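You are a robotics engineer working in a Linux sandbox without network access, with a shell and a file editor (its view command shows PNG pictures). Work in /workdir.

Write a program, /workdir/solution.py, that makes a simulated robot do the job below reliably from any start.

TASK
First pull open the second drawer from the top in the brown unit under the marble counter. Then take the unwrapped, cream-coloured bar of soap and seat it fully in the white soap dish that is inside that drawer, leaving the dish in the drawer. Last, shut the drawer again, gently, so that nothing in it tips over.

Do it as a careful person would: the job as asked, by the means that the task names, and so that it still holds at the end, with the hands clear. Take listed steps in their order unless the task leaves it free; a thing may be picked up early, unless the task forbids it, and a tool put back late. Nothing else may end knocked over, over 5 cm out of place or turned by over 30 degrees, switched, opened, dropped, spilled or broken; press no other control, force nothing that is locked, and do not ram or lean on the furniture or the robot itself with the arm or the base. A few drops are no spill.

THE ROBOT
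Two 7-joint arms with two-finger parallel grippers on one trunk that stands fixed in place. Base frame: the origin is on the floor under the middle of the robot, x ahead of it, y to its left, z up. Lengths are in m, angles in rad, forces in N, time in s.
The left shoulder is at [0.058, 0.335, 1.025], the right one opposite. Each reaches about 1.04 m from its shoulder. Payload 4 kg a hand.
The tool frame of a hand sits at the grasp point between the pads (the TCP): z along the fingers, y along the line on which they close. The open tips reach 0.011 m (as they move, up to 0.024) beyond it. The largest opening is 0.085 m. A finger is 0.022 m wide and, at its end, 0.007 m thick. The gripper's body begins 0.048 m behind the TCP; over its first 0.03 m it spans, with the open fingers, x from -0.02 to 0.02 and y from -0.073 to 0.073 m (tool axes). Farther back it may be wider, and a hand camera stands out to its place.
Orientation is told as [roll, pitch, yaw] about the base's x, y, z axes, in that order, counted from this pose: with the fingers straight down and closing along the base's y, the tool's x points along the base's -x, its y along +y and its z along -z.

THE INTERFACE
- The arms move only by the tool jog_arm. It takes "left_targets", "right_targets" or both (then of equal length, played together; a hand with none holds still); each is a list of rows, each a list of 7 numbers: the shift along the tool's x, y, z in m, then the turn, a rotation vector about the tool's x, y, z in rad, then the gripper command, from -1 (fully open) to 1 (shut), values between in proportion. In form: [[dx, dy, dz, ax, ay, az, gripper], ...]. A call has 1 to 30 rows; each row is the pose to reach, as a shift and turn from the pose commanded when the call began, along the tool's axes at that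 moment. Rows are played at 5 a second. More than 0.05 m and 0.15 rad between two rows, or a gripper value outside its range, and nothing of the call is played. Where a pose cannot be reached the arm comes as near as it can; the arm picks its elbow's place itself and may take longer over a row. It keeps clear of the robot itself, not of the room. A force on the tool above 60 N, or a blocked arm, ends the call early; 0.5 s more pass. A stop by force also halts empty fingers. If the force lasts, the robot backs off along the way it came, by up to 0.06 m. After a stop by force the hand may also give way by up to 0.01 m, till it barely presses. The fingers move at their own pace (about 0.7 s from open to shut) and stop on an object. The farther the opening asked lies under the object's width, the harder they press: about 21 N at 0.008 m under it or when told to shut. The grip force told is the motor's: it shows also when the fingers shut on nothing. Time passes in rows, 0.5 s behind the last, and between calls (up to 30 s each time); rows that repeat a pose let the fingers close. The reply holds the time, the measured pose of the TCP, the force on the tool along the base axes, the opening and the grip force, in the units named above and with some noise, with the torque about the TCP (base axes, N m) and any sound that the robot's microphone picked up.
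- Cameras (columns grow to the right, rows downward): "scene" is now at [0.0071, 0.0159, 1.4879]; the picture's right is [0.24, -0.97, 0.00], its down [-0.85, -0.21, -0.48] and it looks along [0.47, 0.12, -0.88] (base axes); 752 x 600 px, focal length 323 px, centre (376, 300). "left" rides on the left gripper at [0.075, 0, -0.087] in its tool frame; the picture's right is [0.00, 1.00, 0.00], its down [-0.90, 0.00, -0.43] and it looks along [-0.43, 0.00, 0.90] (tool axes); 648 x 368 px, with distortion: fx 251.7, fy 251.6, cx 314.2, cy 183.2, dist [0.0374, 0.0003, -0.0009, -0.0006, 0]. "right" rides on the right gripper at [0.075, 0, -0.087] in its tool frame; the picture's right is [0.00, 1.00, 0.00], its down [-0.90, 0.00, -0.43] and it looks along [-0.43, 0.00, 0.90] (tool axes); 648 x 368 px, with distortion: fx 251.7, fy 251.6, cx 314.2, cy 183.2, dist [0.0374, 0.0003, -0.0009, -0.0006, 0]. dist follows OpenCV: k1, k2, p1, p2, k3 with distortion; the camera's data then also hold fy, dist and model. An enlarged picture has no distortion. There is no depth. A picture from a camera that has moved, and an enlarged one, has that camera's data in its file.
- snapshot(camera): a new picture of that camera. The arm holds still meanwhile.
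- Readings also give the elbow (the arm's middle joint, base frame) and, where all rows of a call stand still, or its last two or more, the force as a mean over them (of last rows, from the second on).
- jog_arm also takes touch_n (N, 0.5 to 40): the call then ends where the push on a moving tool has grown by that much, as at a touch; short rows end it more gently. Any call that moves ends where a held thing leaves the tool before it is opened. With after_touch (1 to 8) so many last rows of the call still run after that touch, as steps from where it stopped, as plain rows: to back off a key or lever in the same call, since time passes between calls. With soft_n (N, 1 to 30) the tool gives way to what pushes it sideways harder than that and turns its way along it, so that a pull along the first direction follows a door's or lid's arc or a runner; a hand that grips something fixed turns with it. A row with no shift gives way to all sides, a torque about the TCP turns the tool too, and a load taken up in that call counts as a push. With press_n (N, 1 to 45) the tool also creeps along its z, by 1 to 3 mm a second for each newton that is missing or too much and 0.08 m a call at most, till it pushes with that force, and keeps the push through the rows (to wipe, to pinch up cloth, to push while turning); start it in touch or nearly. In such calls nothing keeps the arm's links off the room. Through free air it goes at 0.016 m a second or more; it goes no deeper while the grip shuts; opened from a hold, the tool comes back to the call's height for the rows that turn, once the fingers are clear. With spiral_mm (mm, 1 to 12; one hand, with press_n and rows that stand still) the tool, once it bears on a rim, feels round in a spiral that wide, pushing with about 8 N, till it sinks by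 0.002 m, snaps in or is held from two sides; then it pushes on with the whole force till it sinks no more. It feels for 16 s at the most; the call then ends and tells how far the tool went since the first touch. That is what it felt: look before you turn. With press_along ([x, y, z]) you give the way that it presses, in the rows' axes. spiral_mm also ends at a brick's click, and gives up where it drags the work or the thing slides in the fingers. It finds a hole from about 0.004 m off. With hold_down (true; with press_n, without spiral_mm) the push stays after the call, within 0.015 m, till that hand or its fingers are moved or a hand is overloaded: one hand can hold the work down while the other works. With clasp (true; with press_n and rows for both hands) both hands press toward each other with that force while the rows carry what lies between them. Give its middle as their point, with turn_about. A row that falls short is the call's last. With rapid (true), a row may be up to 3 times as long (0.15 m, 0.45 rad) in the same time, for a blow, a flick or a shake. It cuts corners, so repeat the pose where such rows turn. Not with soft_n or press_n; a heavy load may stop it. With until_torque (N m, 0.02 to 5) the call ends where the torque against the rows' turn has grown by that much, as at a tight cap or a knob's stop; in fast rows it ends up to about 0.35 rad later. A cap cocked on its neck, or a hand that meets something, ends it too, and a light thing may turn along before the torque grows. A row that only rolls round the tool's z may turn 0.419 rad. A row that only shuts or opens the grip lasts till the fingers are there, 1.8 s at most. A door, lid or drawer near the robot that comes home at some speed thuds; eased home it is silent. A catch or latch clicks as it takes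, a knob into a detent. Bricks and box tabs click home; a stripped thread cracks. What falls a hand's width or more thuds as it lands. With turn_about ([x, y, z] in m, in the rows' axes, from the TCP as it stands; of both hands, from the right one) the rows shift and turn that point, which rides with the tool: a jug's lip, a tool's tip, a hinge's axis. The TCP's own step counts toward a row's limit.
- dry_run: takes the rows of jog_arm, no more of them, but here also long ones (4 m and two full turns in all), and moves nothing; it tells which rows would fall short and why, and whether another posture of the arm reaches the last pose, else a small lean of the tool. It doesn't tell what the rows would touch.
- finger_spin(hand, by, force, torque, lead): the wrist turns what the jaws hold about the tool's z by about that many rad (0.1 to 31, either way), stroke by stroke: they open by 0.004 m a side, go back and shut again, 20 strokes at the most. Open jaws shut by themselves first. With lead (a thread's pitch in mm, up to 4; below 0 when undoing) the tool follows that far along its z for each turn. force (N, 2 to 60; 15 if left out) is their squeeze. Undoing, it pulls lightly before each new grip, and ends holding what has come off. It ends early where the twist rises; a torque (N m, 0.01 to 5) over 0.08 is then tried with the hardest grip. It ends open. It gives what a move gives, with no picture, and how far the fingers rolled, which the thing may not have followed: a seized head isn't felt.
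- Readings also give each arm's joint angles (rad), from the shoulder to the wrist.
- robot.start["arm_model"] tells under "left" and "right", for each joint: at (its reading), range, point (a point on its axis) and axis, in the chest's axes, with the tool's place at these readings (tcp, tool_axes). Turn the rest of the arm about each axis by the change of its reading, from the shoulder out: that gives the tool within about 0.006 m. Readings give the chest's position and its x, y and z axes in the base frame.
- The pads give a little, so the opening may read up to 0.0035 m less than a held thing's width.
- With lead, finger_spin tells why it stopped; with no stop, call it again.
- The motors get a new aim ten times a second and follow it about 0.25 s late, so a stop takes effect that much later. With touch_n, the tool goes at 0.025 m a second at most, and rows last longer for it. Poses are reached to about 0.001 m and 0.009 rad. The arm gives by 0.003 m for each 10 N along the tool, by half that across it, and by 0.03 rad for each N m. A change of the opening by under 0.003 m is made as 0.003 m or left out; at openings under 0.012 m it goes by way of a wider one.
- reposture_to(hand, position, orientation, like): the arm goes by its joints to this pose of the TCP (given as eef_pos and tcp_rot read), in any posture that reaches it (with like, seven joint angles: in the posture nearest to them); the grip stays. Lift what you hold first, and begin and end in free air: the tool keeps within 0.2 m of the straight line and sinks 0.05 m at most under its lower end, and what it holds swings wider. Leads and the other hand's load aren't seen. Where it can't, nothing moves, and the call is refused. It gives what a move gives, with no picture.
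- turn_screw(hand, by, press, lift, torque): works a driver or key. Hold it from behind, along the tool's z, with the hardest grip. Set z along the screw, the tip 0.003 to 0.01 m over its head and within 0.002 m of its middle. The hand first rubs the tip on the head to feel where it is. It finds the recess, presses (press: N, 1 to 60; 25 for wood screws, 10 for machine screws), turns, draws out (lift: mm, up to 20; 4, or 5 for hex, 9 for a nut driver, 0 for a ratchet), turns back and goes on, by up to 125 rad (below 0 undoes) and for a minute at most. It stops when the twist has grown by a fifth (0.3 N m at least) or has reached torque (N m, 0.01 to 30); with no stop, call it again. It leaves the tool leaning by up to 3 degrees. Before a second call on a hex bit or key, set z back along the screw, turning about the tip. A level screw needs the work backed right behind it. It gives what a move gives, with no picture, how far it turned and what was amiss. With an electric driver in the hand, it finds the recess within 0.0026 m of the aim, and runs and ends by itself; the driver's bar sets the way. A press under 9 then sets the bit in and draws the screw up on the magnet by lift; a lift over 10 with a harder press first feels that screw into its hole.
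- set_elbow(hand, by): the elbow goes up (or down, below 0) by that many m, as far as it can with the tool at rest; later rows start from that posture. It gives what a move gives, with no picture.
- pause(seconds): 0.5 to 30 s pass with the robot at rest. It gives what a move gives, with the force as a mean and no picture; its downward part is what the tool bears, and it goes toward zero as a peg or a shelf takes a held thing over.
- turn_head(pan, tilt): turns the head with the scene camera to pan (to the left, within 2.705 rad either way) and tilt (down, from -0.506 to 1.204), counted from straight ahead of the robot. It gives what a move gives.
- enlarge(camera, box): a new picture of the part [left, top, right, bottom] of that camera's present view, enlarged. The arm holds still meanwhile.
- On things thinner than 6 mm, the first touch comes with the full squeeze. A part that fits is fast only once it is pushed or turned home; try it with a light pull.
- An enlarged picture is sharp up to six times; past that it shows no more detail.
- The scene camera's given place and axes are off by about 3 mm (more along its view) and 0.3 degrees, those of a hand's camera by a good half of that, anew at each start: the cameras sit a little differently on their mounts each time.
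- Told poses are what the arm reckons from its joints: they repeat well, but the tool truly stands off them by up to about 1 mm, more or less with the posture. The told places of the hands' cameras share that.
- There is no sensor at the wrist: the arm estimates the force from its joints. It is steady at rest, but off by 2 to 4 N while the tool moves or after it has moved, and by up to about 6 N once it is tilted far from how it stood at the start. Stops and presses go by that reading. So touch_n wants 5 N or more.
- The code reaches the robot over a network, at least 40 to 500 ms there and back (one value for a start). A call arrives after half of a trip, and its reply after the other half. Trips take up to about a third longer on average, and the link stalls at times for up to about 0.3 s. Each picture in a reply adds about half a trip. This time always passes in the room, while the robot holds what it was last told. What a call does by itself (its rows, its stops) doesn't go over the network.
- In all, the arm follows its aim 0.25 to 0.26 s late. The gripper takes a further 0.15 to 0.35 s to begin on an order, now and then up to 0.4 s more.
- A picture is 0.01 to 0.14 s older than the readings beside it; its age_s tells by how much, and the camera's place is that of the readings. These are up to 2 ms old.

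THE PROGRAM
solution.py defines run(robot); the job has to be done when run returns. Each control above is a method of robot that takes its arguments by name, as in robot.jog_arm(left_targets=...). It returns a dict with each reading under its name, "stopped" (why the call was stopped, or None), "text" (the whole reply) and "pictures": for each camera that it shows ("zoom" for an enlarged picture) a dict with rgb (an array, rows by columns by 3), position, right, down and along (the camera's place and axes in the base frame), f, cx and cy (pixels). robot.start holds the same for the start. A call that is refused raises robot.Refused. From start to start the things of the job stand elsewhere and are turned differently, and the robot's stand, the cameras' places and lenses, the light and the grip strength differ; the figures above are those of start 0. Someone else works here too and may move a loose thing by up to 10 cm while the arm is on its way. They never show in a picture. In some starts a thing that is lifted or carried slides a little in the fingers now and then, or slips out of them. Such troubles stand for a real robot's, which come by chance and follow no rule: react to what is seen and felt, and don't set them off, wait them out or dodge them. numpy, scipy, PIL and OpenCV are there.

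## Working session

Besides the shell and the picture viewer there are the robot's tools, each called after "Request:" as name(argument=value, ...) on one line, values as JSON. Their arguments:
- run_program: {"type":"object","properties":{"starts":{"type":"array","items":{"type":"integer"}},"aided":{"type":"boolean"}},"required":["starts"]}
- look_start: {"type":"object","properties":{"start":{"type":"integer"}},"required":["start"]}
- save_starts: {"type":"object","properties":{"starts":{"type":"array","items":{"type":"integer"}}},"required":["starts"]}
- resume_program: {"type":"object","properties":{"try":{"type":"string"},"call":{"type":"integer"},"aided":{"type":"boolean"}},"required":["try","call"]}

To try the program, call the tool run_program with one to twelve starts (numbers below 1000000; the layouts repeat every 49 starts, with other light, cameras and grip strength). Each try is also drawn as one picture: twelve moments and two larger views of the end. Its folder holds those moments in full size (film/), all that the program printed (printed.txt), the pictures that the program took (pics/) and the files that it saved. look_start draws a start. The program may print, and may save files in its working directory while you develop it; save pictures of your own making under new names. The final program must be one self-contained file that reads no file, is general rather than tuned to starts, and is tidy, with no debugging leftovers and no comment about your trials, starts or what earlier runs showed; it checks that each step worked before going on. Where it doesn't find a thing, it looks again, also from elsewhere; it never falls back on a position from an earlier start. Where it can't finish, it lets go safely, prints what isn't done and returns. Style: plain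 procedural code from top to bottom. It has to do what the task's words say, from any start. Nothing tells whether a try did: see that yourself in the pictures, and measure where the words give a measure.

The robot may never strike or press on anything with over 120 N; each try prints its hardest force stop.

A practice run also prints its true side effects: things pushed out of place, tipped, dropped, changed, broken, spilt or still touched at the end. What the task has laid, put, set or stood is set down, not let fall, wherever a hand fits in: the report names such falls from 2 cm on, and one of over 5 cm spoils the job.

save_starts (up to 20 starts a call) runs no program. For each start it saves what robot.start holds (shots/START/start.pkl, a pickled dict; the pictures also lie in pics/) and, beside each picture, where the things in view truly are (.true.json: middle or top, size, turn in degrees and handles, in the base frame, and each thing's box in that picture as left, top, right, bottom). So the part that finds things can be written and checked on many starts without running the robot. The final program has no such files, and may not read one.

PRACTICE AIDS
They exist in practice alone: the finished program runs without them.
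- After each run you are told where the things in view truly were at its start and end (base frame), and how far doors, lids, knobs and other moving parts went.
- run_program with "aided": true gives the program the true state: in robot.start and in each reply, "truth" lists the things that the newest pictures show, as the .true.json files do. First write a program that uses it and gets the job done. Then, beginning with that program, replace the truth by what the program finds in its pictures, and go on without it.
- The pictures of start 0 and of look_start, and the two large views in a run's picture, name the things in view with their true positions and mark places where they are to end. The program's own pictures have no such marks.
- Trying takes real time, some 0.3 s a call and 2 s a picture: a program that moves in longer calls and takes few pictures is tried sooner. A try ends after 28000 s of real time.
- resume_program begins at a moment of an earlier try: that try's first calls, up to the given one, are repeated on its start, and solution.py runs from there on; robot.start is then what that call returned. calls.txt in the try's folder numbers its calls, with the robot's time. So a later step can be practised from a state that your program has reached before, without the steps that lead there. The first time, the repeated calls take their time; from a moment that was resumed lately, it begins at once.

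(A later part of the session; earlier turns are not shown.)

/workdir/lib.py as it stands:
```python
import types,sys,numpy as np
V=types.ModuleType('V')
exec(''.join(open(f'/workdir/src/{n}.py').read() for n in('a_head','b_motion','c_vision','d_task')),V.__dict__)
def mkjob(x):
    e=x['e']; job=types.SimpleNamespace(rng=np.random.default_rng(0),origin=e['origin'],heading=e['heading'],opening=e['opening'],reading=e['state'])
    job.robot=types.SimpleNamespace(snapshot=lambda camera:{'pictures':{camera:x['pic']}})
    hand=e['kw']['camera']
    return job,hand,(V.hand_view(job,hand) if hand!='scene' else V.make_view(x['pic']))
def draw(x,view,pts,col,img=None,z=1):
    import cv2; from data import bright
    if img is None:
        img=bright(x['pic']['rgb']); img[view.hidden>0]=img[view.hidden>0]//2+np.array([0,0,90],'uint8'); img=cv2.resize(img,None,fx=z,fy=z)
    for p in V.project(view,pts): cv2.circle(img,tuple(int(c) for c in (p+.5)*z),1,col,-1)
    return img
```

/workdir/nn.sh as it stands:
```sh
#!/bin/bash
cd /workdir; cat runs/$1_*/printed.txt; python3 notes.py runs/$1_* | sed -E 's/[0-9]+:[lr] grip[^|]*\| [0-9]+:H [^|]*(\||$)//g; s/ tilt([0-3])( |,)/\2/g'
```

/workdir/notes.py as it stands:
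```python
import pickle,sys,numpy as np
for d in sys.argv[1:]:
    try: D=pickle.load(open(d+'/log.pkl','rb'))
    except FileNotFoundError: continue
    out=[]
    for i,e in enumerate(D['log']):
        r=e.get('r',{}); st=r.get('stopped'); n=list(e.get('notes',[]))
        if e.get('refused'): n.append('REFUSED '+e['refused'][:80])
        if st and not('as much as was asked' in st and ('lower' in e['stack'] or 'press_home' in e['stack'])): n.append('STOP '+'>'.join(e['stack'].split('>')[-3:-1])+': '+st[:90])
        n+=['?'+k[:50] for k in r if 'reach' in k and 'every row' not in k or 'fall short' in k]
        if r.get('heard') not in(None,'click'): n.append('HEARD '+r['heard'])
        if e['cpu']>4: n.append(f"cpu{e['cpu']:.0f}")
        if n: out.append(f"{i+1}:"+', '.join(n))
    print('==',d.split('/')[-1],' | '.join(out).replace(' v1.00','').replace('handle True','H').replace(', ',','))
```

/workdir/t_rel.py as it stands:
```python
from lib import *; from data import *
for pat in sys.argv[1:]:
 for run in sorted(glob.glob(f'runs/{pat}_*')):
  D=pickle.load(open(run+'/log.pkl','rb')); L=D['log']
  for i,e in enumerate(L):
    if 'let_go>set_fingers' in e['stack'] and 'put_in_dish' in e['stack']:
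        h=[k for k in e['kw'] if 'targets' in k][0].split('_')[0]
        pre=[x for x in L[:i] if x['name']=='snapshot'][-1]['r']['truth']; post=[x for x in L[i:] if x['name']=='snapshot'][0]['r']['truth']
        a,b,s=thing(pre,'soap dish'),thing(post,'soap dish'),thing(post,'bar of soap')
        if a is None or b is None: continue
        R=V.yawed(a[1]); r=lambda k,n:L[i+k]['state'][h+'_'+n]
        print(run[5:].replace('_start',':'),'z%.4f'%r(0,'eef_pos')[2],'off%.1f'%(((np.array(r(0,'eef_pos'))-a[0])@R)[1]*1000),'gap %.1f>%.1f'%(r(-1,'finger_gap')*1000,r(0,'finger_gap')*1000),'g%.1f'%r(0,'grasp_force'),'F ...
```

Request:
run_program(starts=[27,76,51,68,73,62,31,28,20,71], aided=true)

```text
start 27: the program ran to its end; ended at 185 s after 89 calls; force stops 0; side effects: none; picture: runs/022_start27/film.png
truly, at the start (base frame, m): second vanity drawer middle [0.941, 0.329, 0.538], slid to 0.0 (shut 0.0, open 0.575); bar of soap middle [0.781, 0.191, 0.763], turned -45.0 degrees
truly, at the end (base frame, m): second vanity drawer middle [0.941, 0.329, 0.538], slid to 0.0 (shut 0.0, open 0.575); bar of soap middle [0.937, 0.135, 0.555], turned 41.0 degrees; soap dish middle [0.933, 0.132, 0.542], turned 41.0 degrees; lid middle [0.725, 0.354, 0.578], turned -45.0 degrees; body butter jar middle [0.725, 0.354, 0.555], turned -45.0 degrees; top vanity drawer middle [0.941, 0.329, 0.653], slid to 0.0 (shut 0.0, open 0.575); medicine box middle [1.037, 0.17, 0.561], turned -40.0 degrees; lid middle [0.923, 0.396, 0.578], turned -45.0 degrees; medicine box middle [1.068, 0.202, 0.561], turned -48.0 degrees; clay mask jar middle [0.923, 0.396, 0.555], turned -45.0 degrees; third vanity drawer middle [0.941, 0.329, 0.423], slid to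 0.0 (shut 0.0, open 0.575)
truly, parts that move: second vanity drawer slides from 0 (shut) to 575 (open) mm: 0 at the start, 0 to 342.3 on the way, 0 at the end; top vanity drawer slides from 0 (shut) to 575 (open) mm: 0 at the start, 0 to 0 on the way, 0 at the end; third vanity drawer slides from 0 (shut) to 575 (open) mm: 0 at the start, 0 to 0 on the way, 0 at the end; bottom vanity drawer slides from 0 (shut) to 575 (open) mm: 0 at the start, 0 to 0 on the way, 0 at the end; socket switch turns from -7 (shut) to 7 (open) degrees: -7 at the start, -7 to -7 on the way, -7 at the end

start 76: the program ran to its end; ended at 171 s after 89 calls; force stops 0; side effects: none; picture: runs/022_start76/film.png
truly, at the start (base frame, m): second vanity drawer middle [0.941, 0.329, 0.538], slid to 0.0 (shut 0.0, open 0.575); bar of soap middle [0.781, 0.191, 0.763], turned -45.0 degrees
truly, at the end (base frame, m): second vanity drawer middle [0.941, 0.329, 0.538], slid to 0.0 (shut 0.0, open 0.575); bar of soap middle [0.931, 0.136, 0.555], turned 41.0 degrees; soap dish middle [0.931, 0.134, 0.542], turned 41.0 degrees; lid middle [0.725, 0.354, 0.578], turned -45.0 degrees; body butter jar middle [0.725, 0.354, 0.555], turned -45.0 degrees; top vanity drawer middle [0.941, 0.329, 0.653], slid to 0.0 (shut 0.0, open 0.575); medicine box middle [1.037, 0.17, 0.561], turned -40.0 degrees; lid middle [0.923, 0.396, 0.578], turned -45.0 degrees; medicine box middle [1.068, 0.202, 0.561], turned -48.0 degrees; clay mask jar middle [0.923, 0.396, 0.555], turned -45.0 degrees; third vanity drawer middle [0.941, 0.329, 0.423], slid to 0.0 (shut 0.0, open 0.575)
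truly, parts that move: second vanity drawer slides from 0 (shut) to 575 (open) mm: 0 at the start, 0 to 340 on the way, 0 at the end; top vanity drawer slides from 0 (shut) to 575 (open) mm: 0 at the start, 0 to 0 on the way, 0 at the end; third vanity drawer slides from 0 (shut) to 575 (open) mm: 0 at the start, 0 to 0 on the way, 0 at the end; bottom vanity drawer slides from 0 (shut) to 575 (open) mm: 0 at the start, 0 to 0 on the way, 0 at the end; soap pump bottle pump slides from 0 (shut) to 13 (open) mm: -0 at the start, -0 to -0 on the way, -0 at the end

start 51: the program ran to its end; ended at 174 s after 79 calls; force stops 0; side effects: none; picture: runs/022_start51/film.png
truly, at the start (base frame, m): second vanity drawer middle [0.941, 0.187, 0.538], slid to 0.0 (shut 0.0, open 0.575); bar of soap middle [0.912, 0.075, 0.763], turned 153.0 degrees
truly, at the end (base frame, m): second vanity drawer middle [0.941, 0.187, 0.538], slid to 0.0 (shut 0.0, open 0.575); bar of soap middle [0.86, 0.051, 0.555], turned -158.0 degrees; soap dish middle [0.858, 0.052, 0.542], turned -159.0 degrees; lid middle [0.725, 0.212, 0.578], turned -45.0 degrees; body butter jar middle [0.725, 0.212, 0.555], turned -45.0 degrees; medicine box middle [1.037, 0.028, 0.561], turned -40.0 degrees; top vanity drawer middle [0.941, 0.187, 0.653], slid to 0.0 (shut 0.0, open 0.575); medicine box middle [1.068, 0.06, 0.561], turned -48.0 degrees; third vanity drawer middle [0.941, 0.187, 0.423], slid to 0.0 (shut 0.0, open 0.575)
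truly, parts that move: second vanity drawer slides from 0 (shut) to 575 (open) mm: 0 at the start, 0 to 343.1 on the way, 0 at the end; top vanity drawer slides from 0 (shut) to 575 (open) mm: 0 at the start, 0 to 0 on the way, 0 at the end; third vanity drawer slides from 0 (shut) to 575 (open) mm: 0 at the start, 0 to 0 on the way, 0 at the end; bottom vanity drawer slides from 0 (shut) to 575 (open) mm: 0 at the start, 0 to 0 on the way, 0 at the end; socket switch turns from -7 (shut) to 7 (open) degrees: -7 at the start, -7 to -7 on the way, -7 at the end; spray bottle trigger turns from 0 (shut) to 20 (open) degrees: -0 at the start, -0 to -0 on the way, -0 at the end

start 68: the program ran to its end; ended at 118 s after 58 calls; force stops 0; side effects: none; picture: runs/022_start68/film.png
truly, at the start (base frame, m): second vanity drawer middle [0.941, 0.329, 0.538], slid to 0.0 (shut 0.0, open 0.575); bar of soap middle [0.794, 0.178, 0.763], turned -179.0 degrees
truly, at the end (base frame, m): second vanity drawer middle [0.941, 0.329, 0.538], slid to 0.0 (shut 0.0, open 0.575); bar of soap middle [0.937, 0.124, 0.555], turned 113.0 degrees; soap dish middle [0.935, 0.127, 0.542], turned 113.0 degrees; lid middle [0.725, 0.354, 0.578], turned -45.0 degrees; body butter jar middle [0.725, 0.354, 0.555], turned -45.0 degrees; top vanity drawer middle [0.941, 0.329, 0.653], slid to 0.0 (shut 0.0, open 0.575); medicine box middle [1.037, 0.17, 0.561], turned -40.0 degrees; lid middle [0.923, 0.396, 0.578], turned -45.0 degrees; clay mask jar middle [0.923, 0.396, 0.555], turned -45.0 degrees; third vanity drawer middle [0.941, 0.329, 0.423], slid to 0.0 (shut 0.0, open 0.575); medicine box middle [1.068, 0.202, 0.561], turned -48.0 degrees
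truly, parts that move: second vanity drawer slides from 0 (shut) to 575 (open) mm: 0 at the start, 0 to 345.4 on the way, 0 at the end; top vanity drawer slides from 0 (shut) to 575 (open) mm: 0 at the start, 0 to 0 on the way, 0 at the end; third vanity drawer slides from 0 (shut) to 575 (open) mm: 0 at the start, 0 to 0 on the way, 0 at the end; bottom vanity drawer slides from 0 (shut) to 575 (open) mm: 0 at the start, 0 to 0 on the way, 0 at the end; socket switch turns from -7 (shut) to 7 (open) degrees: -7 at the start, -7 to -7 on the way, -7 at the end

start 73: the program ran to its end; ended at 179 s after 99 calls; force stops 0; side effects: none; picture: runs/022_start73/film.png
truly, at the start (base frame, m): second vanity drawer middle [0.998, -0.233, 0.538], slid to 0.0 (shut 0.0, open 0.575); bar of soap middle [0.817, -0.176, 0.763], turned 179.0 degrees
truly, at the end (base frame, m): second vanity drawer middle [0.998, -0.233, 0.538], slid to 0.0 (shut 0.0, open 0.575); bar of soap middle [0.912, -0.221, 0.555], turned -154.0 degrees; lid middle [0.863, -0.063, 0.578], turned -90.0 degrees; soap dish middle [0.91, -0.22, 0.542], turned 26.0 degrees; top vanity drawer middle [0.998, -0.233, 0.653], slid to 0.0 (shut 0.0, open 0.575); medicine box middle [0.953, -0.413, 0.561], turned -85.0 degrees; lid middle [1.033, -0.173, 0.578], turned -90.0 degrees; clay mask jar middle [1.033, -0.173, 0.555], turned -90.0 degrees; third vanity drawer middle [0.998, -0.233, 0.423], slid to 0.0 (shut 0.0, open 0.575); medicine box middle [0.998, -0.413, 0.561], turned -93.0 degrees
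truly, parts that move: second vanity drawer slides from 0 (shut) to 575 (open) mm: 0 at the start, 0 to 348.7 on the way, 0 at the end; top vanity drawer slides from 0 (shut) to 575 (open) mm: 0 at the start, 0 to 0 on the way, 0 at the end; third vanity drawer slides from 0 (shut) to 575 (open) mm: 0 at the start, 0 to 0 on the way, 0 at the end; bottom vanity drawer slides from 0 (shut) to 575 (open) mm: 0 at the start, 0 to 0 on the way, 0 at the end; socket switch turns from -7 (shut) to 7 (open) degrees: -7 at the start, -7 to -7 on the way, -7 at the end

start 62: the program ran to its end; ended at 137 s after 62 calls; force stops 0; side effects: none; picture: runs/022_start62/film.png
truly, at the start (base frame, m): second vanity drawer middle [0.87, 0.258, 0.538], slid to 0.0 (shut 0.0, open 0.575); bar of soap middle [0.556, 0.22, 0.763], turned -70.0 degrees
truly, at the end (base frame, m): second vanity drawer middle [0.87, 0.258, 0.538], slid to 0.0 (shut 0.0, open 0.575); bar of soap middle [0.867, 0.037, 0.555], turned -144.0 degrees; soap dish middle [0.865, 0.038, 0.542], turned 34.0 degrees; lid middle [0.655, 0.283, 0.578], turned -45.0 degrees; body butter jar middle [0.655, 0.283, 0.555], turned -45.0 degrees; top vanity drawer middle [0.87, 0.258, 0.653], slid to 0.0 (shut 0.0, open 0.575); medicine box middle [0.966, 0.099, 0.561], turned -40.0 degrees; lid middle [0.853, 0.326, 0.578], turned -45.0 degrees; medicine box middle [0.998, 0.131, 0.561], turned -48.0 degrees; clay mask jar middle [0.853, 0.326, 0.555], turned -45.0 degrees; third vanity drawer middle [0.87, 0.258, 0.423], slid to 0.0 (shut 0.0, open 0.575)
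truly, parts that move: second vanity drawer slides from 0 (shut) to 575 (open) mm: 0 at the start, 0 to 346.9 on the way, 0 at the end; top vanity drawer slides from 0 (shut) to 575 (open) mm: 0 at the start, 0 to 0 on the way, 0 at the end; third vanity drawer slides from 0 (shut) to 575 (open) mm: 0 at the start, 0 to 0 on the way, 0 at the end; bottom vanity drawer slides from 0 (shut) to 575 (open) mm: 0 at the start, 0 to 0 on the way, 0 at the end

start 31: the program ran to its end; ended at 195 s after 88 calls; force stops 0; side effects: none; picture: runs/022_start31/film.png
truly, at the start (base frame, m): second vanity drawer middle [0.799, 0.4, 0.538], slid to 0.0 (shut 0.0, open 0.575); bar of soap middle [0.655, 0.207, 0.763], turned -160.0 degrees
truly, at the end (base frame, m): second vanity drawer middle [0.799, 0.4, 0.538], slid to 0.0 (shut 0.0, open 0.575); bar of soap middle [0.811, 0.163, 0.555], turned -178.0 degrees; soap dish middle [0.806, 0.163, 0.542], turned 2.0 degrees; lid middle [0.584, 0.424, 0.578], turned -45.0 degrees; body butter jar middle [0.584, 0.424, 0.555], turned -45.0 degrees; top vanity drawer middle [0.799, 0.4, 0.653], slid to 0.0 (shut 0.0, open 0.575); medicine box middle [0.895, 0.241, 0.561], turned -40.0 degrees; lid middle [0.782, 0.467, 0.578], turned -45.0 degrees; clay mask jar middle [0.782, 0.467, 0.555], turned -45.0 degrees; medicine box middle [0.927, 0.273, 0.561], turned -48.0 degrees; third vanity drawer middle [0.799, 0.4, 0.423], slid to 0.0 (shut 0.0, open 0.575)
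truly, parts that move: second vanity drawer slides from 0 (shut) to 575 (open) mm: 0 at the start, 0 to 341.6 on the way, 0 at the end; top vanity drawer slides from 0 (shut) to 575 (open) mm: 0 at the start, 0 to 0 on the way, 0 at the end; third vanity drawer slides from 0 (shut) to 575 (open) mm: 0 at the start, 0 to 0 on the way, 0 at the end; bottom vanity drawer slides from 0 (shut) to 575 (open) mm: 0 at the start, 0 to 0 on the way, 0 at the end; socket switch turns from -7 (shut) to 7 (open) degrees: -7 at the start, -7 to -7 on the way, -7 at the end

start 28: the program ran to its end; ended at 224 s after 93 calls; force stops 0; side effects: none; picture: runs/022_start28/film.png
truly, at the start (base frame, m): second vanity drawer middle [0.799, 0.4, 0.538], slid to 0.0 (shut 0.0, open 0.575); bar of soap middle [0.546, 0.479, 0.763], turned 111.0 degrees
truly, at the end (base frame, m): second vanity drawer middle [0.799, 0.4, 0.538], slid to 0.0 (shut 0.0, open 0.575); bar of soap middle [0.777, 0.187, 0.555], turned 47.0 degrees; soap dish middle [0.779, 0.187, 0.542], turned -134.0 degrees; lid middle [0.584, 0.424, 0.578], turned -45.0 degrees; body butter jar middle [0.584, 0.424, 0.555], turned -45.0 degrees; top vanity drawer middle [0.799, 0.4, 0.653], slid to 0.0 (shut 0.0, open 0.575); medicine box middle [0.895, 0.241, 0.561], turned -40.0 degrees; lid middle [0.782, 0.467, 0.578], turned -45.0 degrees; medicine box middle [0.927, 0.273, 0.561], turned -48.0 degrees; third vanity drawer middle [0.799, 0.4, 0.423], slid to 0.0 (shut 0.0, open 0.575); clay mask jar middle [0.782, 0.467, 0.555], turned -45.0 degrees
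truly, parts that move: second vanity drawer slides from 0 (shut) to 575 (open) mm: 0 at the start, 0 to 347 on the way, 0 at the end; top vanity drawer slides from 0 (shut) to 575 (open) mm: 0 at the start, 0 to 0 on the way, 0 at the end; third vanity drawer slides from 0 (shut) to 575 (open) mm: 0 at the start, 0 to 0 on the way, 0 at the end; bottom vanity drawer slides from 0 (shut) to 575 (open) mm: 0 at the start, 0 to 0 on the way, 0 at the end; socket switch turns from -7 (shut) to 7 (open) degrees: -7 at the start, -7 to -7 on the way, -7 at the end

start 20: the program ran to its end; ended at 146 s after 66 calls; force stops 0; side effects: none; picture: runs/022_start20/film.png
truly, at the start (base frame, m): second vanity drawer middle [0.87, 0.4, 0.538], slid to 0.0 (shut 0.0, open 0.575); bar of soap middle [0.735, 0.217, 0.763], turned 159.0 degrees; top vanity drawer middle [0.87, 0.4, 0.653], slid to 0.0 (shut 0.0, open 0.575)
truly, at the end (base frame, m): second vanity drawer middle [0.87, 0.4, 0.538], slid to 0.0 (shut 0.0, open 0.575); bar of soap middle [0.905, 0.148, 0.555], turned 169.0 degrees; soap dish top [0.903, 0.148, 0.54], turned -11.0 degrees; lid middle [0.655, 0.425, 0.578], turned -45.0 degrees; soap dish middle [0.903, 0.148, 0.542], turned -11.0 degrees; top vanity drawer middle [0.87, 0.4, 0.653], slid to 0.0 (shut 0.0, open 0.575); medicine box middle [0.966, 0.241, 0.561], turned -40.0 degrees; lid middle [0.853, 0.467, 0.578], turned -45.0 degrees; medicine box middle [0.998, 0.273, 0.561], turned -48.0 degrees; third vanity drawer middle [0.87, 0.4, 0.423], slid to 0.0 (shut 0.0, open 0.575); clay mask jar middle [0.853, 0.467, 0.555], turned -45.0 degrees
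truly, parts that move: second vanity drawer slides from 0 (shut) to 575 (open) mm: 0 at the start, 0 to 342.5 on the way, 0 at the end; top vanity drawer slides from 0 (shut) to 575 (open) mm: 0 at the start, 0 to 0 on the way, 0 at the end; third vanity drawer slides from 0 (shut) to 575 (open) mm: 0 at the start, 0 to 0 on the way, 0 at the end; bottom vanity drawer slides from 0 (shut) to 575 (open) mm: 0 at the start, 0 to 0 on the way, 0 at the end; spray bottle trigger turns from 0 (shut) to 20 (open) degrees: -0 at the start, -0 to -0 on the way, -0 at the end

start 71: the program ran to its end; ended at 161 s after 80 calls; force stops 0; side effects: none; picture: runs/022_start71/film.png
truly, at the start (base frame, m): second vanity drawer middle [0.941, 0.329, 0.538], slid to 0.0 (shut 0.0, open 0.575); bar of soap middle [0.864, 0.143, 0.763], turned 119.0 degrees
truly, at the end (base frame, m): second vanity drawer middle [0.941, 0.329, 0.538], slid to 0.0 (shut 0.0, open 0.575); bar of soap middle [0.877, 0.278, 0.555], turned -53.0 degrees; lid middle [0.725, 0.354, 0.578], turned -45.0 degrees; body butter jar middle [0.725, 0.354, 0.555], turned -45.0 degrees; soap dish middle [0.877, 0.277, 0.542], turned -54.0 degrees; top vanity drawer middle [0.941, 0.329, 0.653], slid to 0.0 (shut 0.0, open 0.575); medicine box middle [1.037, 0.17, 0.561], turned -40.0 degrees; lid middle [0.923, 0.396, 0.578], turned -45.0 degrees; clay mask jar middle [0.923, 0.396, 0.555], turned -45.0 degrees; third vanity drawer middle [0.941, 0.329, 0.423], slid to 0.0 (shut 0.0, open 0.575); medicine box middle [1.068, 0.202, 0.561], turned -48.0 degrees
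truly, parts that move: second vanity drawer slides from 0 (shut) to 575 (open) mm: 0 at the start, 0 to 339.6 on the way, 0 at the end; top vanity drawer slides from 0 (shut) to 575 (open) mm: 0 at the start, 0 to 0 on the way, 0 at the end; third vanity drawer slides from 0 (shut) to 575 (open) mm: 0 at the start, 0 to 0 on the way, 0 at the end; bottom vanity drawer slides from 0 (shut) to 575 (open) mm: 0 at the start, 0 to 0 on the way, 0 at the end; socket switch turns from -7 (shut) to 7 (open) degrees: -7 at the start, -7 to -7 on the way, -7 at the end; soap pump bottle pump slides from 0 (shut) to 13 (open) mm: -0 at the start, -0 to -0 on the way, -0 at the end; spray bottle trigger turns from 0 (shut) to 20 (open) degrees: -0 at the start, -0 to -0 on the way, -0 at the end
```

```bash
cd /workdir && python3 t_rel.py 022; ./nn.sh 022 | cut -c1-900
```

```text
022:20 z0.5687 off2.9 gap 53.5>62.7 g0.0 Fz [1.0, 0.7, 0.5] dish [0, 2] soap [2, 0, 13]
022:27 z0.5682 off-0.6 gap 53.6>62.8 g0.0 Fz [-1.0, -0.5, -0.8] dish [0, 0] soap [4, -1, 13]
022:28 z0.5662 off0.5 gap 53.8>63.2 g0.1 Fz [0.9, 2.0, -0.4] dish [-1, 1] soap [2, -1, 13]
022:31 z0.5666 off2.0 gap 53.6>63.2 g0.8 Fz [0.3, 1.1, -0.6] dish [0, 2] soap [4, 0, 13]
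022:51 z0.5687 off-0.6 gap 53.6>62.8 g0.0 Fz [-2.1, -1.1, -1.8] dish [0, 0] soap [-2, 2, 13]
022:62 z0.5684 off-2.5 gap 53.5>62.8 g0.1 Fz [1.6, 1.2, -0.6] dish [0, -2] soap [1, -2, 13]
022:68 z0.5681 off-2.5 gap 53.6>63.3 g0.1 Fz [1.1, 1.1, 2.2] dish [0, -2] soap [-3, 0, 13]
022:71 z0.5671 off-1.2 gap 53.5>62.9 g0.1 Fz [0.9, 0.5, -1.2] dish [-1, -1] soap [0, 0, 13]
022:73 z0.5696 off-1.0 gap 54.0>63.1 g0.0 Fz [0.5, 0.3, -2.0] dish [0, 0] soap [1, -2, 13]
022:76 z0.5682 off2.2 gap 54.0>63.2 g0.0 Fz [1.0, 1.4, 1.9] dish [0, 1] soap [1, 2, 13]
== 022_start20  17:dish s0.59 e[-5,1] 1d | 18:soap s0.87 e[-5,1] 6d L0.46 | 22:l tilt-10 | 23:soap s0.77 e[-2,-1] 0d L0.31 | 25:soap s0.77 e[-3,-1] 0d L0.38 | 27:dish s0.50 e[-1,1] 1d | 28:soap s0.87 v0.75 e[-4,0] 9d L0.29 | 30:l tilt-10 | 31:soap s0.79 e[-1,-2] -0d L0.28 | 33:soap s0.70 e[-3,-2] 0d L0.17 | 36:load [2,0,12] true [3,1,14] tilt4 | 40:load [3,0,12] true [2,0,13] tilt4,dish s0.56 v0.81 e[0,-3] -0d | 43:load [3,0,12] true [3,-1,14] tilt4,hover s0.71 v0.48 e[-1,-3] -1d | 46:lower 1.2 | 50:dish s0.60 e[-1,-2] -1d,soap s0.85 e[-1,-1] -1d L0.38,seated True | 
== 022_start27  17:dish s0.65 e[-1,1] 0d | 18:soap s0.84 e[0,2] 2d L0.36 | 22:l tilt-20 relay | 23:soap s0.85 e[0,1] 1d L0.55 | 25:soap none (in view) | 27:dish s0.65 e[-1,1] -0d | 28:soap s0.88 v0.61 e[1,-1] 2d L0.34 | 30:l tilt-20 relay | 31:soap s0.81 e[0,1] 0d L0.42 | 33:soap s0.76 e[-1,1] 1d L0.25 | 36:load [0,0,14] true [1,-1,14] tilt10 | 41:lower -0.2 | 45:dish s0.64 e[-1,1] 0d | 46:soap s0.86 e[4,-2] -1d L0.42 | 51:r tilt30 | 52:soap s0.77 e[-1,-1] -1d L0.36 | 54:soap s0.77 e[0,1] -2d L0.30 | 57:load [1,0,16] true [1,0,16] | 61:load [1,0,16] true [2,1,16],dish s0.59 v0.68 e[-1,-1] -0d | 64:load [0,0,15] true [1,0,16],hover s0.62 v0.49 e[-2,1] 2d | 67:lower -0.3 |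 71:dish s0.69 e[-1,0] -0d,soap s0.86 e[0,-2] -1d L0.37,seated True | 
== 022_start28   31:dish none (in view) | 35:dish s0.58 e[-3,-5] -1d | 36:soap none (in view) | 39:soap s0.90 v0.72 e[-6,0] 1d L0.34 | 40:cpu5 | 45:l | 46:soap s0.81 e[0,1] 1d L0.26 | 48:soap s0.78 e[0,0] -0d L0.24 | 51:load [-1,0,11] true [-1,0,11] | 55:load [1,0,11] true [0,0,11],dish s0.64 v0.72 e[2,1] 1d | 58:load [0,0,11] true [-1,0,13],hover s0.75 v0.44 e[0,0] 1d | 61:lower -0.1 | 65:dish s0.63 e[1,1] -0d,soap s0.82 e[3,-1] 2d L0.28,seated True |  
== 022_start31   30:dish none (in view) | 32:dish s0.56 e[2,-3] 1d | 33:soap none (in view) | 36:soap s0.88 e[4,-2] -1d L0.57 | 40:l | 41:soap s0.77 e[2,-2] 1d L0.18 | 43:soap s0.78 e[2,-2] 2d L0.13 | 46:load [-1,0,11] true [2,0,11] tilt5 | 50:load [-1,0,11] true [1,0,11] tilt5,dish s0.66 v0.68 e[1,-2] 2d | 53:load [-3,0,11] true [2,0,12] tilt5,hover s0.68 v0.48 e[2,-2] -0d | 56:lower 0.0 | 60:dish s0.76 e[1,-2] -0d,soap s0.80 e[2,-3] -0d L0.28,seated True |  
== 022_start51  16:dish s0.67 e[-12,5] -1d | 17:soap s0.89 e[-19,-7] 6d L0.44 | 20:l tilt-35 relay | 21:soap s0.81 e[-6,-1] 1d L0.42 | 23:soap s0.76 e[-5,-2] 1d L0.28 | 26:load [-1,0,16] true [3,-1,13] | 31:lower -0.4 | 35:dish s0.69 v0.49 e[-12,5] -2d | 36:soap s0.88 v0.66 e[-12,10] -2d L0.41 | 41:r tilt20 | 42:soap s0.83 e[2,0] -1d L0.37 | 44:soap s0.79 e[-2,0] 0d L0.34 | 47:load [-1,0,14] true [1,0,16] | 51:load [1,0,15] true [1,0,17],dish s0.63 v0.60 e[0,0] 0d | 54:load [0,0,14] true [1,0,17],hover s0.81 v0.48 e[0,-1] -0d | 57:lower 0.0 | 61:dish s0.80 e[0,-1] 0d,soap s0.86 e[0,1] 0d L0.45,seated True | 
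== 022_start62  17:dish s0.66 e[-6,5] -2d | 18:soap s0.89 e[-1,-8] -0d L0.26 | 23:r tilt20 | 24:soap s0.87 e[-1,-2] -1d L0.21 | 26:soap s0.85 e[-1,-3] -0d L0.23 | 29:load [1,0,14] true [1,0,15] | 33:load [-1,0,14] true [2,0,15],dish s0.64 v0.67 e[2,3] 1d | 36:load [-1,0,14] true [1,0,15],hover s0.69 v0.48 e[3,3] 0d | 39:lower 0.0 | 43:dish s0.67 e[1,2] -0d,soap s0.83 e[0,4] 0d L0.29,seated True | 
== 022_start68  17:dish s0.59 e[7,-3] 0d | 18:soap s0.90 e[-2,-7] 2d L0.61 | 22:l tilt-20 | 23:soap s0.78 e[-2,-1] 1d L0.40 | 25:soap s0.68 e[-2,-2] 1d L0.17 | 28:load [3,0,13] true [3,-1,14] | 32:load [4,0,13] true [2,-1,14],dish s0.65 v0.83 e[-2,-2] 1d | 35:load [2,0,13] true [2,-1,14],hover s0.70 v0.59 e[-4,-2] 0d | 38:lower -0.4 | 42:dish s0.70 e[-2,-2] 0d,soap s0.76 e[-3,-4] 2d L0.17,seated True | 
== 022_start71  17:dish s0.75 e[1,-6] -1d | 18:soap s0.89 e[-1,-11] 1d L0.59 | 21:l tilt-35 relay | 22:soap s0.74 e[-7,2] 1d L0.41 | 24:soap s0.72 e[-2,1] -1d L0.31 | 27:load [1,0,15] true [1,0,15] | 32:lower -0.1 | 36:dish none (in view) | 38:dish s0.77 e[1,-6] -1d | 39:soap none (in view) | 40:soap none (in view) | 42:soap s0.89 e[8,0] -1d L0.60 | 44:l | 45:soap s0.79 e[0,3] -2d L0.35 | 47:soap s0.77 e[1,2] -1d L0.30 | 50:load [2,0,11] true [1,0,13] tilt4 | 54:load [0,0,11] true [2,-1,13] tilt4,dish s0.76 v0.67 e[5,2] 0d | 57:load [-2,0,11] true [1,-1,13] tilt4,hover s0.82 v0.48 e[4,1] -1d | 60:lower 1.3 | 64:dish s0.70 e[4,1] 0d,soap s0.82 e[6,3] -0d L0.29,seated True | 
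== 022_start73    39:dish s0.77 v0.49 e[3,-5] -1d | 40:soap none (in view) | 42:soap s0.93 e[1,-2] 1d L0.30 | 48:r tilt-20 | 49:soap s0.90 e[1,-2] 1d L0.28 | 51:soap s0.88 e[1,-1] 1d L0.18 | 54:load [0,0,14] true [2,0,15] | 58:load [2,0,13] true [2,0,16],dish s0.69 v0.77 e[-1,-2] 1d | 61:load [1,0,14] true [2,1,15],hover s0.70 v0.60 e[2,-1] 0d | 64:lower 1.1 | 68:dish s0.68 e[2,-2] 0d,soap s0.82 e[3,0] 0d L0.24,seated True |  
== 022_start76  17:dish s0.70 e[-2,5] 1d | 18:soap s0.85 e[-3,0] 1d L0.46 | 22:l tilt-20 relay | 23:soap s0.79 e[-1,1] 1d L0.44 | 25:soap s0.62 e[7,2] -1d L0.15 | 27:dish s0.71 e[-2,5] 0d | 28:soap s0.86 v0.95 e[-2,0] 1d L0.31 | 30:l tilt-20 relay | 31:soap s0.76 e[-1,1] -1d L0.34 | 33:soap s0.70 e[0,1] 0d L0.18 | 36:load [2,0,14] true [0,1,15] | 41:lower 0.5 | 45:dish s0.71 e[-2,5] 1d | 46:soap s0.88 e[0,1] -3d L0.56 | 51:r tilt30 | 52:soap s0.79 e[1,0] -1d L0.39 | 54:soap s0.78 e[0,1] -1d L0.34 | 57:load [-1,0,15] true [-1,0,16] | 61:load [0,0,15] true [0,0,16],dish s0.75 v0.68 e[-1,-3] 1d | 64:load [-1,0,15] true [0,0,15],hover s0.61 v0.47 e[0,-2] 1d | 67:lower -0.5 | 71:dish s0.70 e[-1,0] 1d,soap s0.83 e[-1,-3] -2d L0.34,seated True | 
```

```bash
cd /workdir && sed -n '1,/^def jog/p' src/b_motion.py
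```

```text
# ---------------------------------------------------------------- arm model and planning

def arm_model(start, hand):
    told = start["arm_model"][hand]
    chest, chest_axes = np.array(start["chest position"]), np.array(start["chest axes"])
    axes = np.array(told["axis"]) @ chest_axes
    axes /= np.linalg.norm(axes, axis=1, keepdims=True)
    low, high = np.array(told["range"]).T
    return SimpleNamespace(
        at=np.array(told["at"]), low=low, high=high, axes=axes,
        cross=np.array([np.cross(np.eye(3), axis) for axis in axes]),
        points=np.array(told["point"]) @ chest_axes + chest,
        tcp=np.array(told["tcp"]) @ chest_axes + chest, rot=(np.array(told["tool_axes"]) @ chest_axes).T)


def forward(arm, postures):
    """Tool place, tool axes, joint places and joint axes for each posture."""
    rot, shift = np.tile(np.eye(3), (len(postures), 1, 1)), np.zeros((len(postures), 3))
    points, axes = [], []
    for point, axis, cross, angle in zip(arm.points, arm.axes, arm.cross, (postures - arm.at).T):
        points.append(rot @ point + shift)
        axes.append(rot @ axis)
        angle = angle[:, None, None]
        rot = rot @ (np.eye(3) + np.sin(angle) * cross + (1 - np.cos(angle)) * (cross @ cross))
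        shift = points[-1] - rot @ point
    return rot @ arm.tcp + shift, rot @ arm.rot, np.stack(points, 1), np.stack(axes, 1)


def inverse(arm, postures, pos, rot, rounds):
    """Bring the postures to the tool poses by the least joint motion; also tell which got there."""
    for _ in range(rounds):
        tcp, tool, points, axes = forward(arm, postures)
        error = np.hstack([pos - tcp, 0.3 * rotation_vector(rot @ tool.transpose(0, 2, 1))])
        effect = np.concatenate([np.cross(axes, tcp[:, None] - points), 0.3 * axes], 2)
        damped = effect.transpose(0, 2, 1) @ effect + 1e-4 * np.eye(6)
        step = (effect @ np.linalg.solve(damped, error[..., None]))[..., 0]
        step /= np.maximum(1, np.abs(step).max(1, keepdims=True) / 0.5)
        postures = np.clip(postures + step, arm.low + JOINT_MARGIN, arm.high - JOINT_MARGIN)
    return postures, np.linalg.norm(error, axis=1) < 0.001


def joints(job, hand):
    return np.array(job.reading[hand + "_joint angles"])


def arm_balls(job, hand, postures, fingers=True):
    """Centres and radii of balls that cover the arm in each posture."""
    tcp, rot, points, _ = forward(job.arms[hand], postures)
    shoulder, elbow, wrist = points[:, None, 1], points[:, None, 3], points[:, None, 5]
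    on_hand = HAND_BALLS
    if fingers:
        y = job.gap[hand] / 2
        on_hand = np.vstack([on_hand, [(0, side * (y + 0.003), 0.011, 0.013) for side in (1, -1)],
                             [(0, side * (y + 0.015), -0.035, 0.018) for side in (1, -1)]])
    centres = np.concatenate([shoulder + UPPER_ARM_BALLS[:, :1] * (elbow - shoulder),
                              elbow + FOREARM_BALLS[:, :1] * (wrist - elbow),
                              tcp[:, None] + on_hand[:, :3] @ rot.transpose(0, 2, 1)], 1)
    return centres, np.concatenate([UPPER_ARM_BALLS[:, 1], FOREARM_BALLS[:, 1], on_hand[:, 3]])


def ball_distance(centres, radii, others, other_radii):
    apart = np.linalg.norm(centres[:, :, None] - others, axis=-1)
    return (apart - radii[:, None] - other_radii).min((1, 2))


def drawer_boxes(opening):
    """The drawer's handle, its front, its sides and what stands in it."""
    face, inside = FRONT_SETBACK - opening, HALF_WIDTH - WALL_THICKNESS
    return [((-opening - BAR_RADIUS, -0.1, BAR_Z - BAR_RADIUS), (0.1, 0.1, BAR_Z + BAR_RADIUS)),
            ((face, -HALF_WIDTH, 0.47), (face + WALL_THICKNESS, HALF_WIDTH, DRAWER_TOP_Z)),
            ((face, inside, 0.47), (0.1, HALF_WIDTH, DRAWER_TOP_Z)),
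            ((face, -HALF_WIDTH, 0.47), (0.1, -inside, DRAWER_TOP_Z)),
            ((face, -HALF_WIDTH, 0.47), (0.1, HALF_WIDTH, CONTENTS_TOP_Z))]


def clearance(job, hand, postures, opening, fingers):
    """Least distance of the arm from the room, the drawer, the robot's body and its own upper arm."""
    centres, radii = arm_balls(job, hand, postures, fingers)
    drawer = drawer_boxes(opening)
    apart = np.minimum(box_distance(to_unit(job, centres), ROOM_BOXES + drawer), box_distance(centres, ROBOT_BOXES))
    own = np.linalg.norm(centres[:, 7:] - centres[:, :1], axis=-1) - radii[7:] - radii[0]
    return np.minimum((apart - radii).min(1), own.min(1))


def travel_clearance(job, hand, postures):
    """Clearance in free air: the fingers, the other arm and what lies on the counter count as well."""
    centres, radii = arm_balls(job, hand, postures)
    others, other_radii = arm_balls(job, OTHER[hand], joints(job, OTHER[hand])[None])
    loose = [((0.0, -HALF_WIDTH, COUNTER_Z), (0.8, 1.1, COUNTER_Z + SOAP_SIZE[2]))]
    return np.min([clearance(job, hand, postures, job.opening, True),
                   ball_distance(centres, radii, others[0], other_radii + 0.02),
                   (box_distance(to_unit(job, centres), loose) - radii).min(1)], axis=0)


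def joint_length(steps):
    return np.linalg.norm(steps * [2, 2, 1.5, 1.5, 1, 1, 0.5], axis=-1)


def find_way(job, hand, goal):
    """Postures that lead to the goal by straight, free joint moves, or None."""
    arm, start = job.arms[hand], joints(job, hand)
    margin = min(TRAVEL_MARGIN, travel_clearance(job, hand, np.array([start, goal])).min() - 0.003)

    def free(a, b):
        a, b = np.broadcast_arrays(np.atleast_2d(a), np.atleast_2d(b))
        good = np.ones(len(a), bool)
        for shares in np.linspace(0, 1, 81)[1:].reshape(8, 10).T:
            if good.any():
                path = a[good, None] + shares[:, None] * (b - a)[good, None]
                good[good] = (travel_clearance(job, hand, path.reshape(-1, 7)) > margin).reshape(-1, 8).all(1)
        return good

    if free(start, goal)[0]:
        return [goal]
    for spread in (0.2, 0.4, 0.7, 1.0, 1.4):
        via = start + job.rng.uniform(0, 1, (400, 1)) * (goal - start) + job.rng.normal(0, spread, (400, 7))
        via = np.clip(via, arm.low + JOINT_MARGIN, arm.high - JOINT_MARGIN)
        first, last = free(start, via), free(via, goal)
        if (first & last).any():
            via = via[first & last]
            return [via[np.argmin(joint_length(via - start) + joint_length(goal - via))], goal]
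        if first.any() and last.any():
            a, b = np.array(list(product(via[first], via[last]))).transpose(1, 0, 2)
            shortest = np.argsort(joint_length(a - start) + joint_length(b - a) + joint_length(goal - b))[:300]
            for k in shortest[free(a[shortest], b[shortest])]:
                return [a[k], b[k], goal]
    return None


def plan(job, hand, options, seeds=30):
    """Ways to do a piece of work with one hand, the best first.

    Each option has a cost and a chain of (place, axes, drawer's opening) that the tool runs along in
    straight lines. It begins and ends in free air. A plan adds the posture to begin in, and the postures
    that the arm then passes through. The first of the seed postures is the present one. After setbacks the
    order is shuffled somewhat, so that the work is tried another way.
    """
    arm, now = job.arms[hand], joints(job, hand)
    pos, rot, opening = (np.array([[link[k] for link in o.chain] for o in options]) for k in range(3))
    stretch = np.linalg.norm(pos - 0.309 * rot[..., 2] - arm.points[1], axis=-1).max(1)
    which = np.repeat(np.flatnonzero(stretch < 0.73), seeds)
    if not len(which):
        return []
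    guess = job.rng.uniform([-1.6, 0, -1.8, 0.4, -3, -2, -3], [1.6, 1.9, 1.8, 2.3, 3, 2, 3], (len(which), 7))
    guess[::seeds] = now
    postures, good = inverse(arm, guess, pos[which, 0], rot[which, 0], 30)
    good &= clearance(job, hand, postures, opening[0, 0], True) > TRAVEL_MARGIN - 0.005
    which, trail, least = which[good], postures[good, None], np.full(good.sum(), 0.05)
    for k in range(pos.shape[1] - 1):
        shift, swing = pos[:, k + 1] - pos[:, k], rotation_vector(rot[:, k + 1] @ rot[:, k].transpose(0, 2, 1))
        steps = int(max(np.linalg.norm(shift, axis=1).max() / 0.025, np.linalg.norm(swing, axis=1).max() / 0.12)) + 1
        for share in np.arange(1, steps + 1) / steps:
            if not len(which):
                return []
            postures, good = inverse(arm, trail[:, -1], pos[which, k] + share * shift[which],
                                     turn(share * swing[which]) @ rot[which, k], 3)
            slid = opening[0, k] + share * (opening[0, k + 1] - opening[0, k])
            least = np.minimum(least, clearance(job, hand, postures, slid, False))
            good &= (least > WORK_MARGIN) & (np.abs(postures - trail[:, -1]).max(1) < 0.35)
            which, least, trail = which[good], least[good], np.concatenate([trail, postures[:, None]], 1)[good]
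    if not len(which):
        return []
    slack = np.minimum(trail - arm.low, arm.high - trail).min((1, 2))
    cost = (np.array([o.cost for o in options])[which] + 0.15 * joint_length(trail[:, 0] - now)
            - 30 * least - 5 * np.minimum(slack, 0.5) + job.setbacks * job.rng.uniform(0, 0.5, len(options))[which])
    good = (slack > JOINT_MARGIN + 0.01) & (clearance(job, hand, trail[:, -1], opening[0, -1], True) > 0.015)
    return [SimpleNamespace(**{**vars(options[which[k]]), "cost": cost[k], "hand": hand, "trail": trail[k]})
            for k in np.argsort(cost) if good[k]][:12]


def plan_either_hand(job, options):
    return sorted((p for hand in HANDS for p in plan(job, hand, options)), key=lambda p: p.cost)


# ---------------------------------------------------------------- moving

def tool_pose(job, hand):
    rot = Rotation.from_euler("xyz", job.reading[hand + "_tcp_rot"]).as_matrix() @ FINGERS_DOWN
    return np.array(job.reading[hand + "_eef_pos"]), rot


def finger_gap(job, hand):
    return job.reading[hand + "_finger_gap"]


def grip_command(job, hand):
    return float(np.clip(1 - 2 * job.gap[hand] / OPEN_GAP, -1, 1))


def jog(job, hand, shift, swing, step, **settings):
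```

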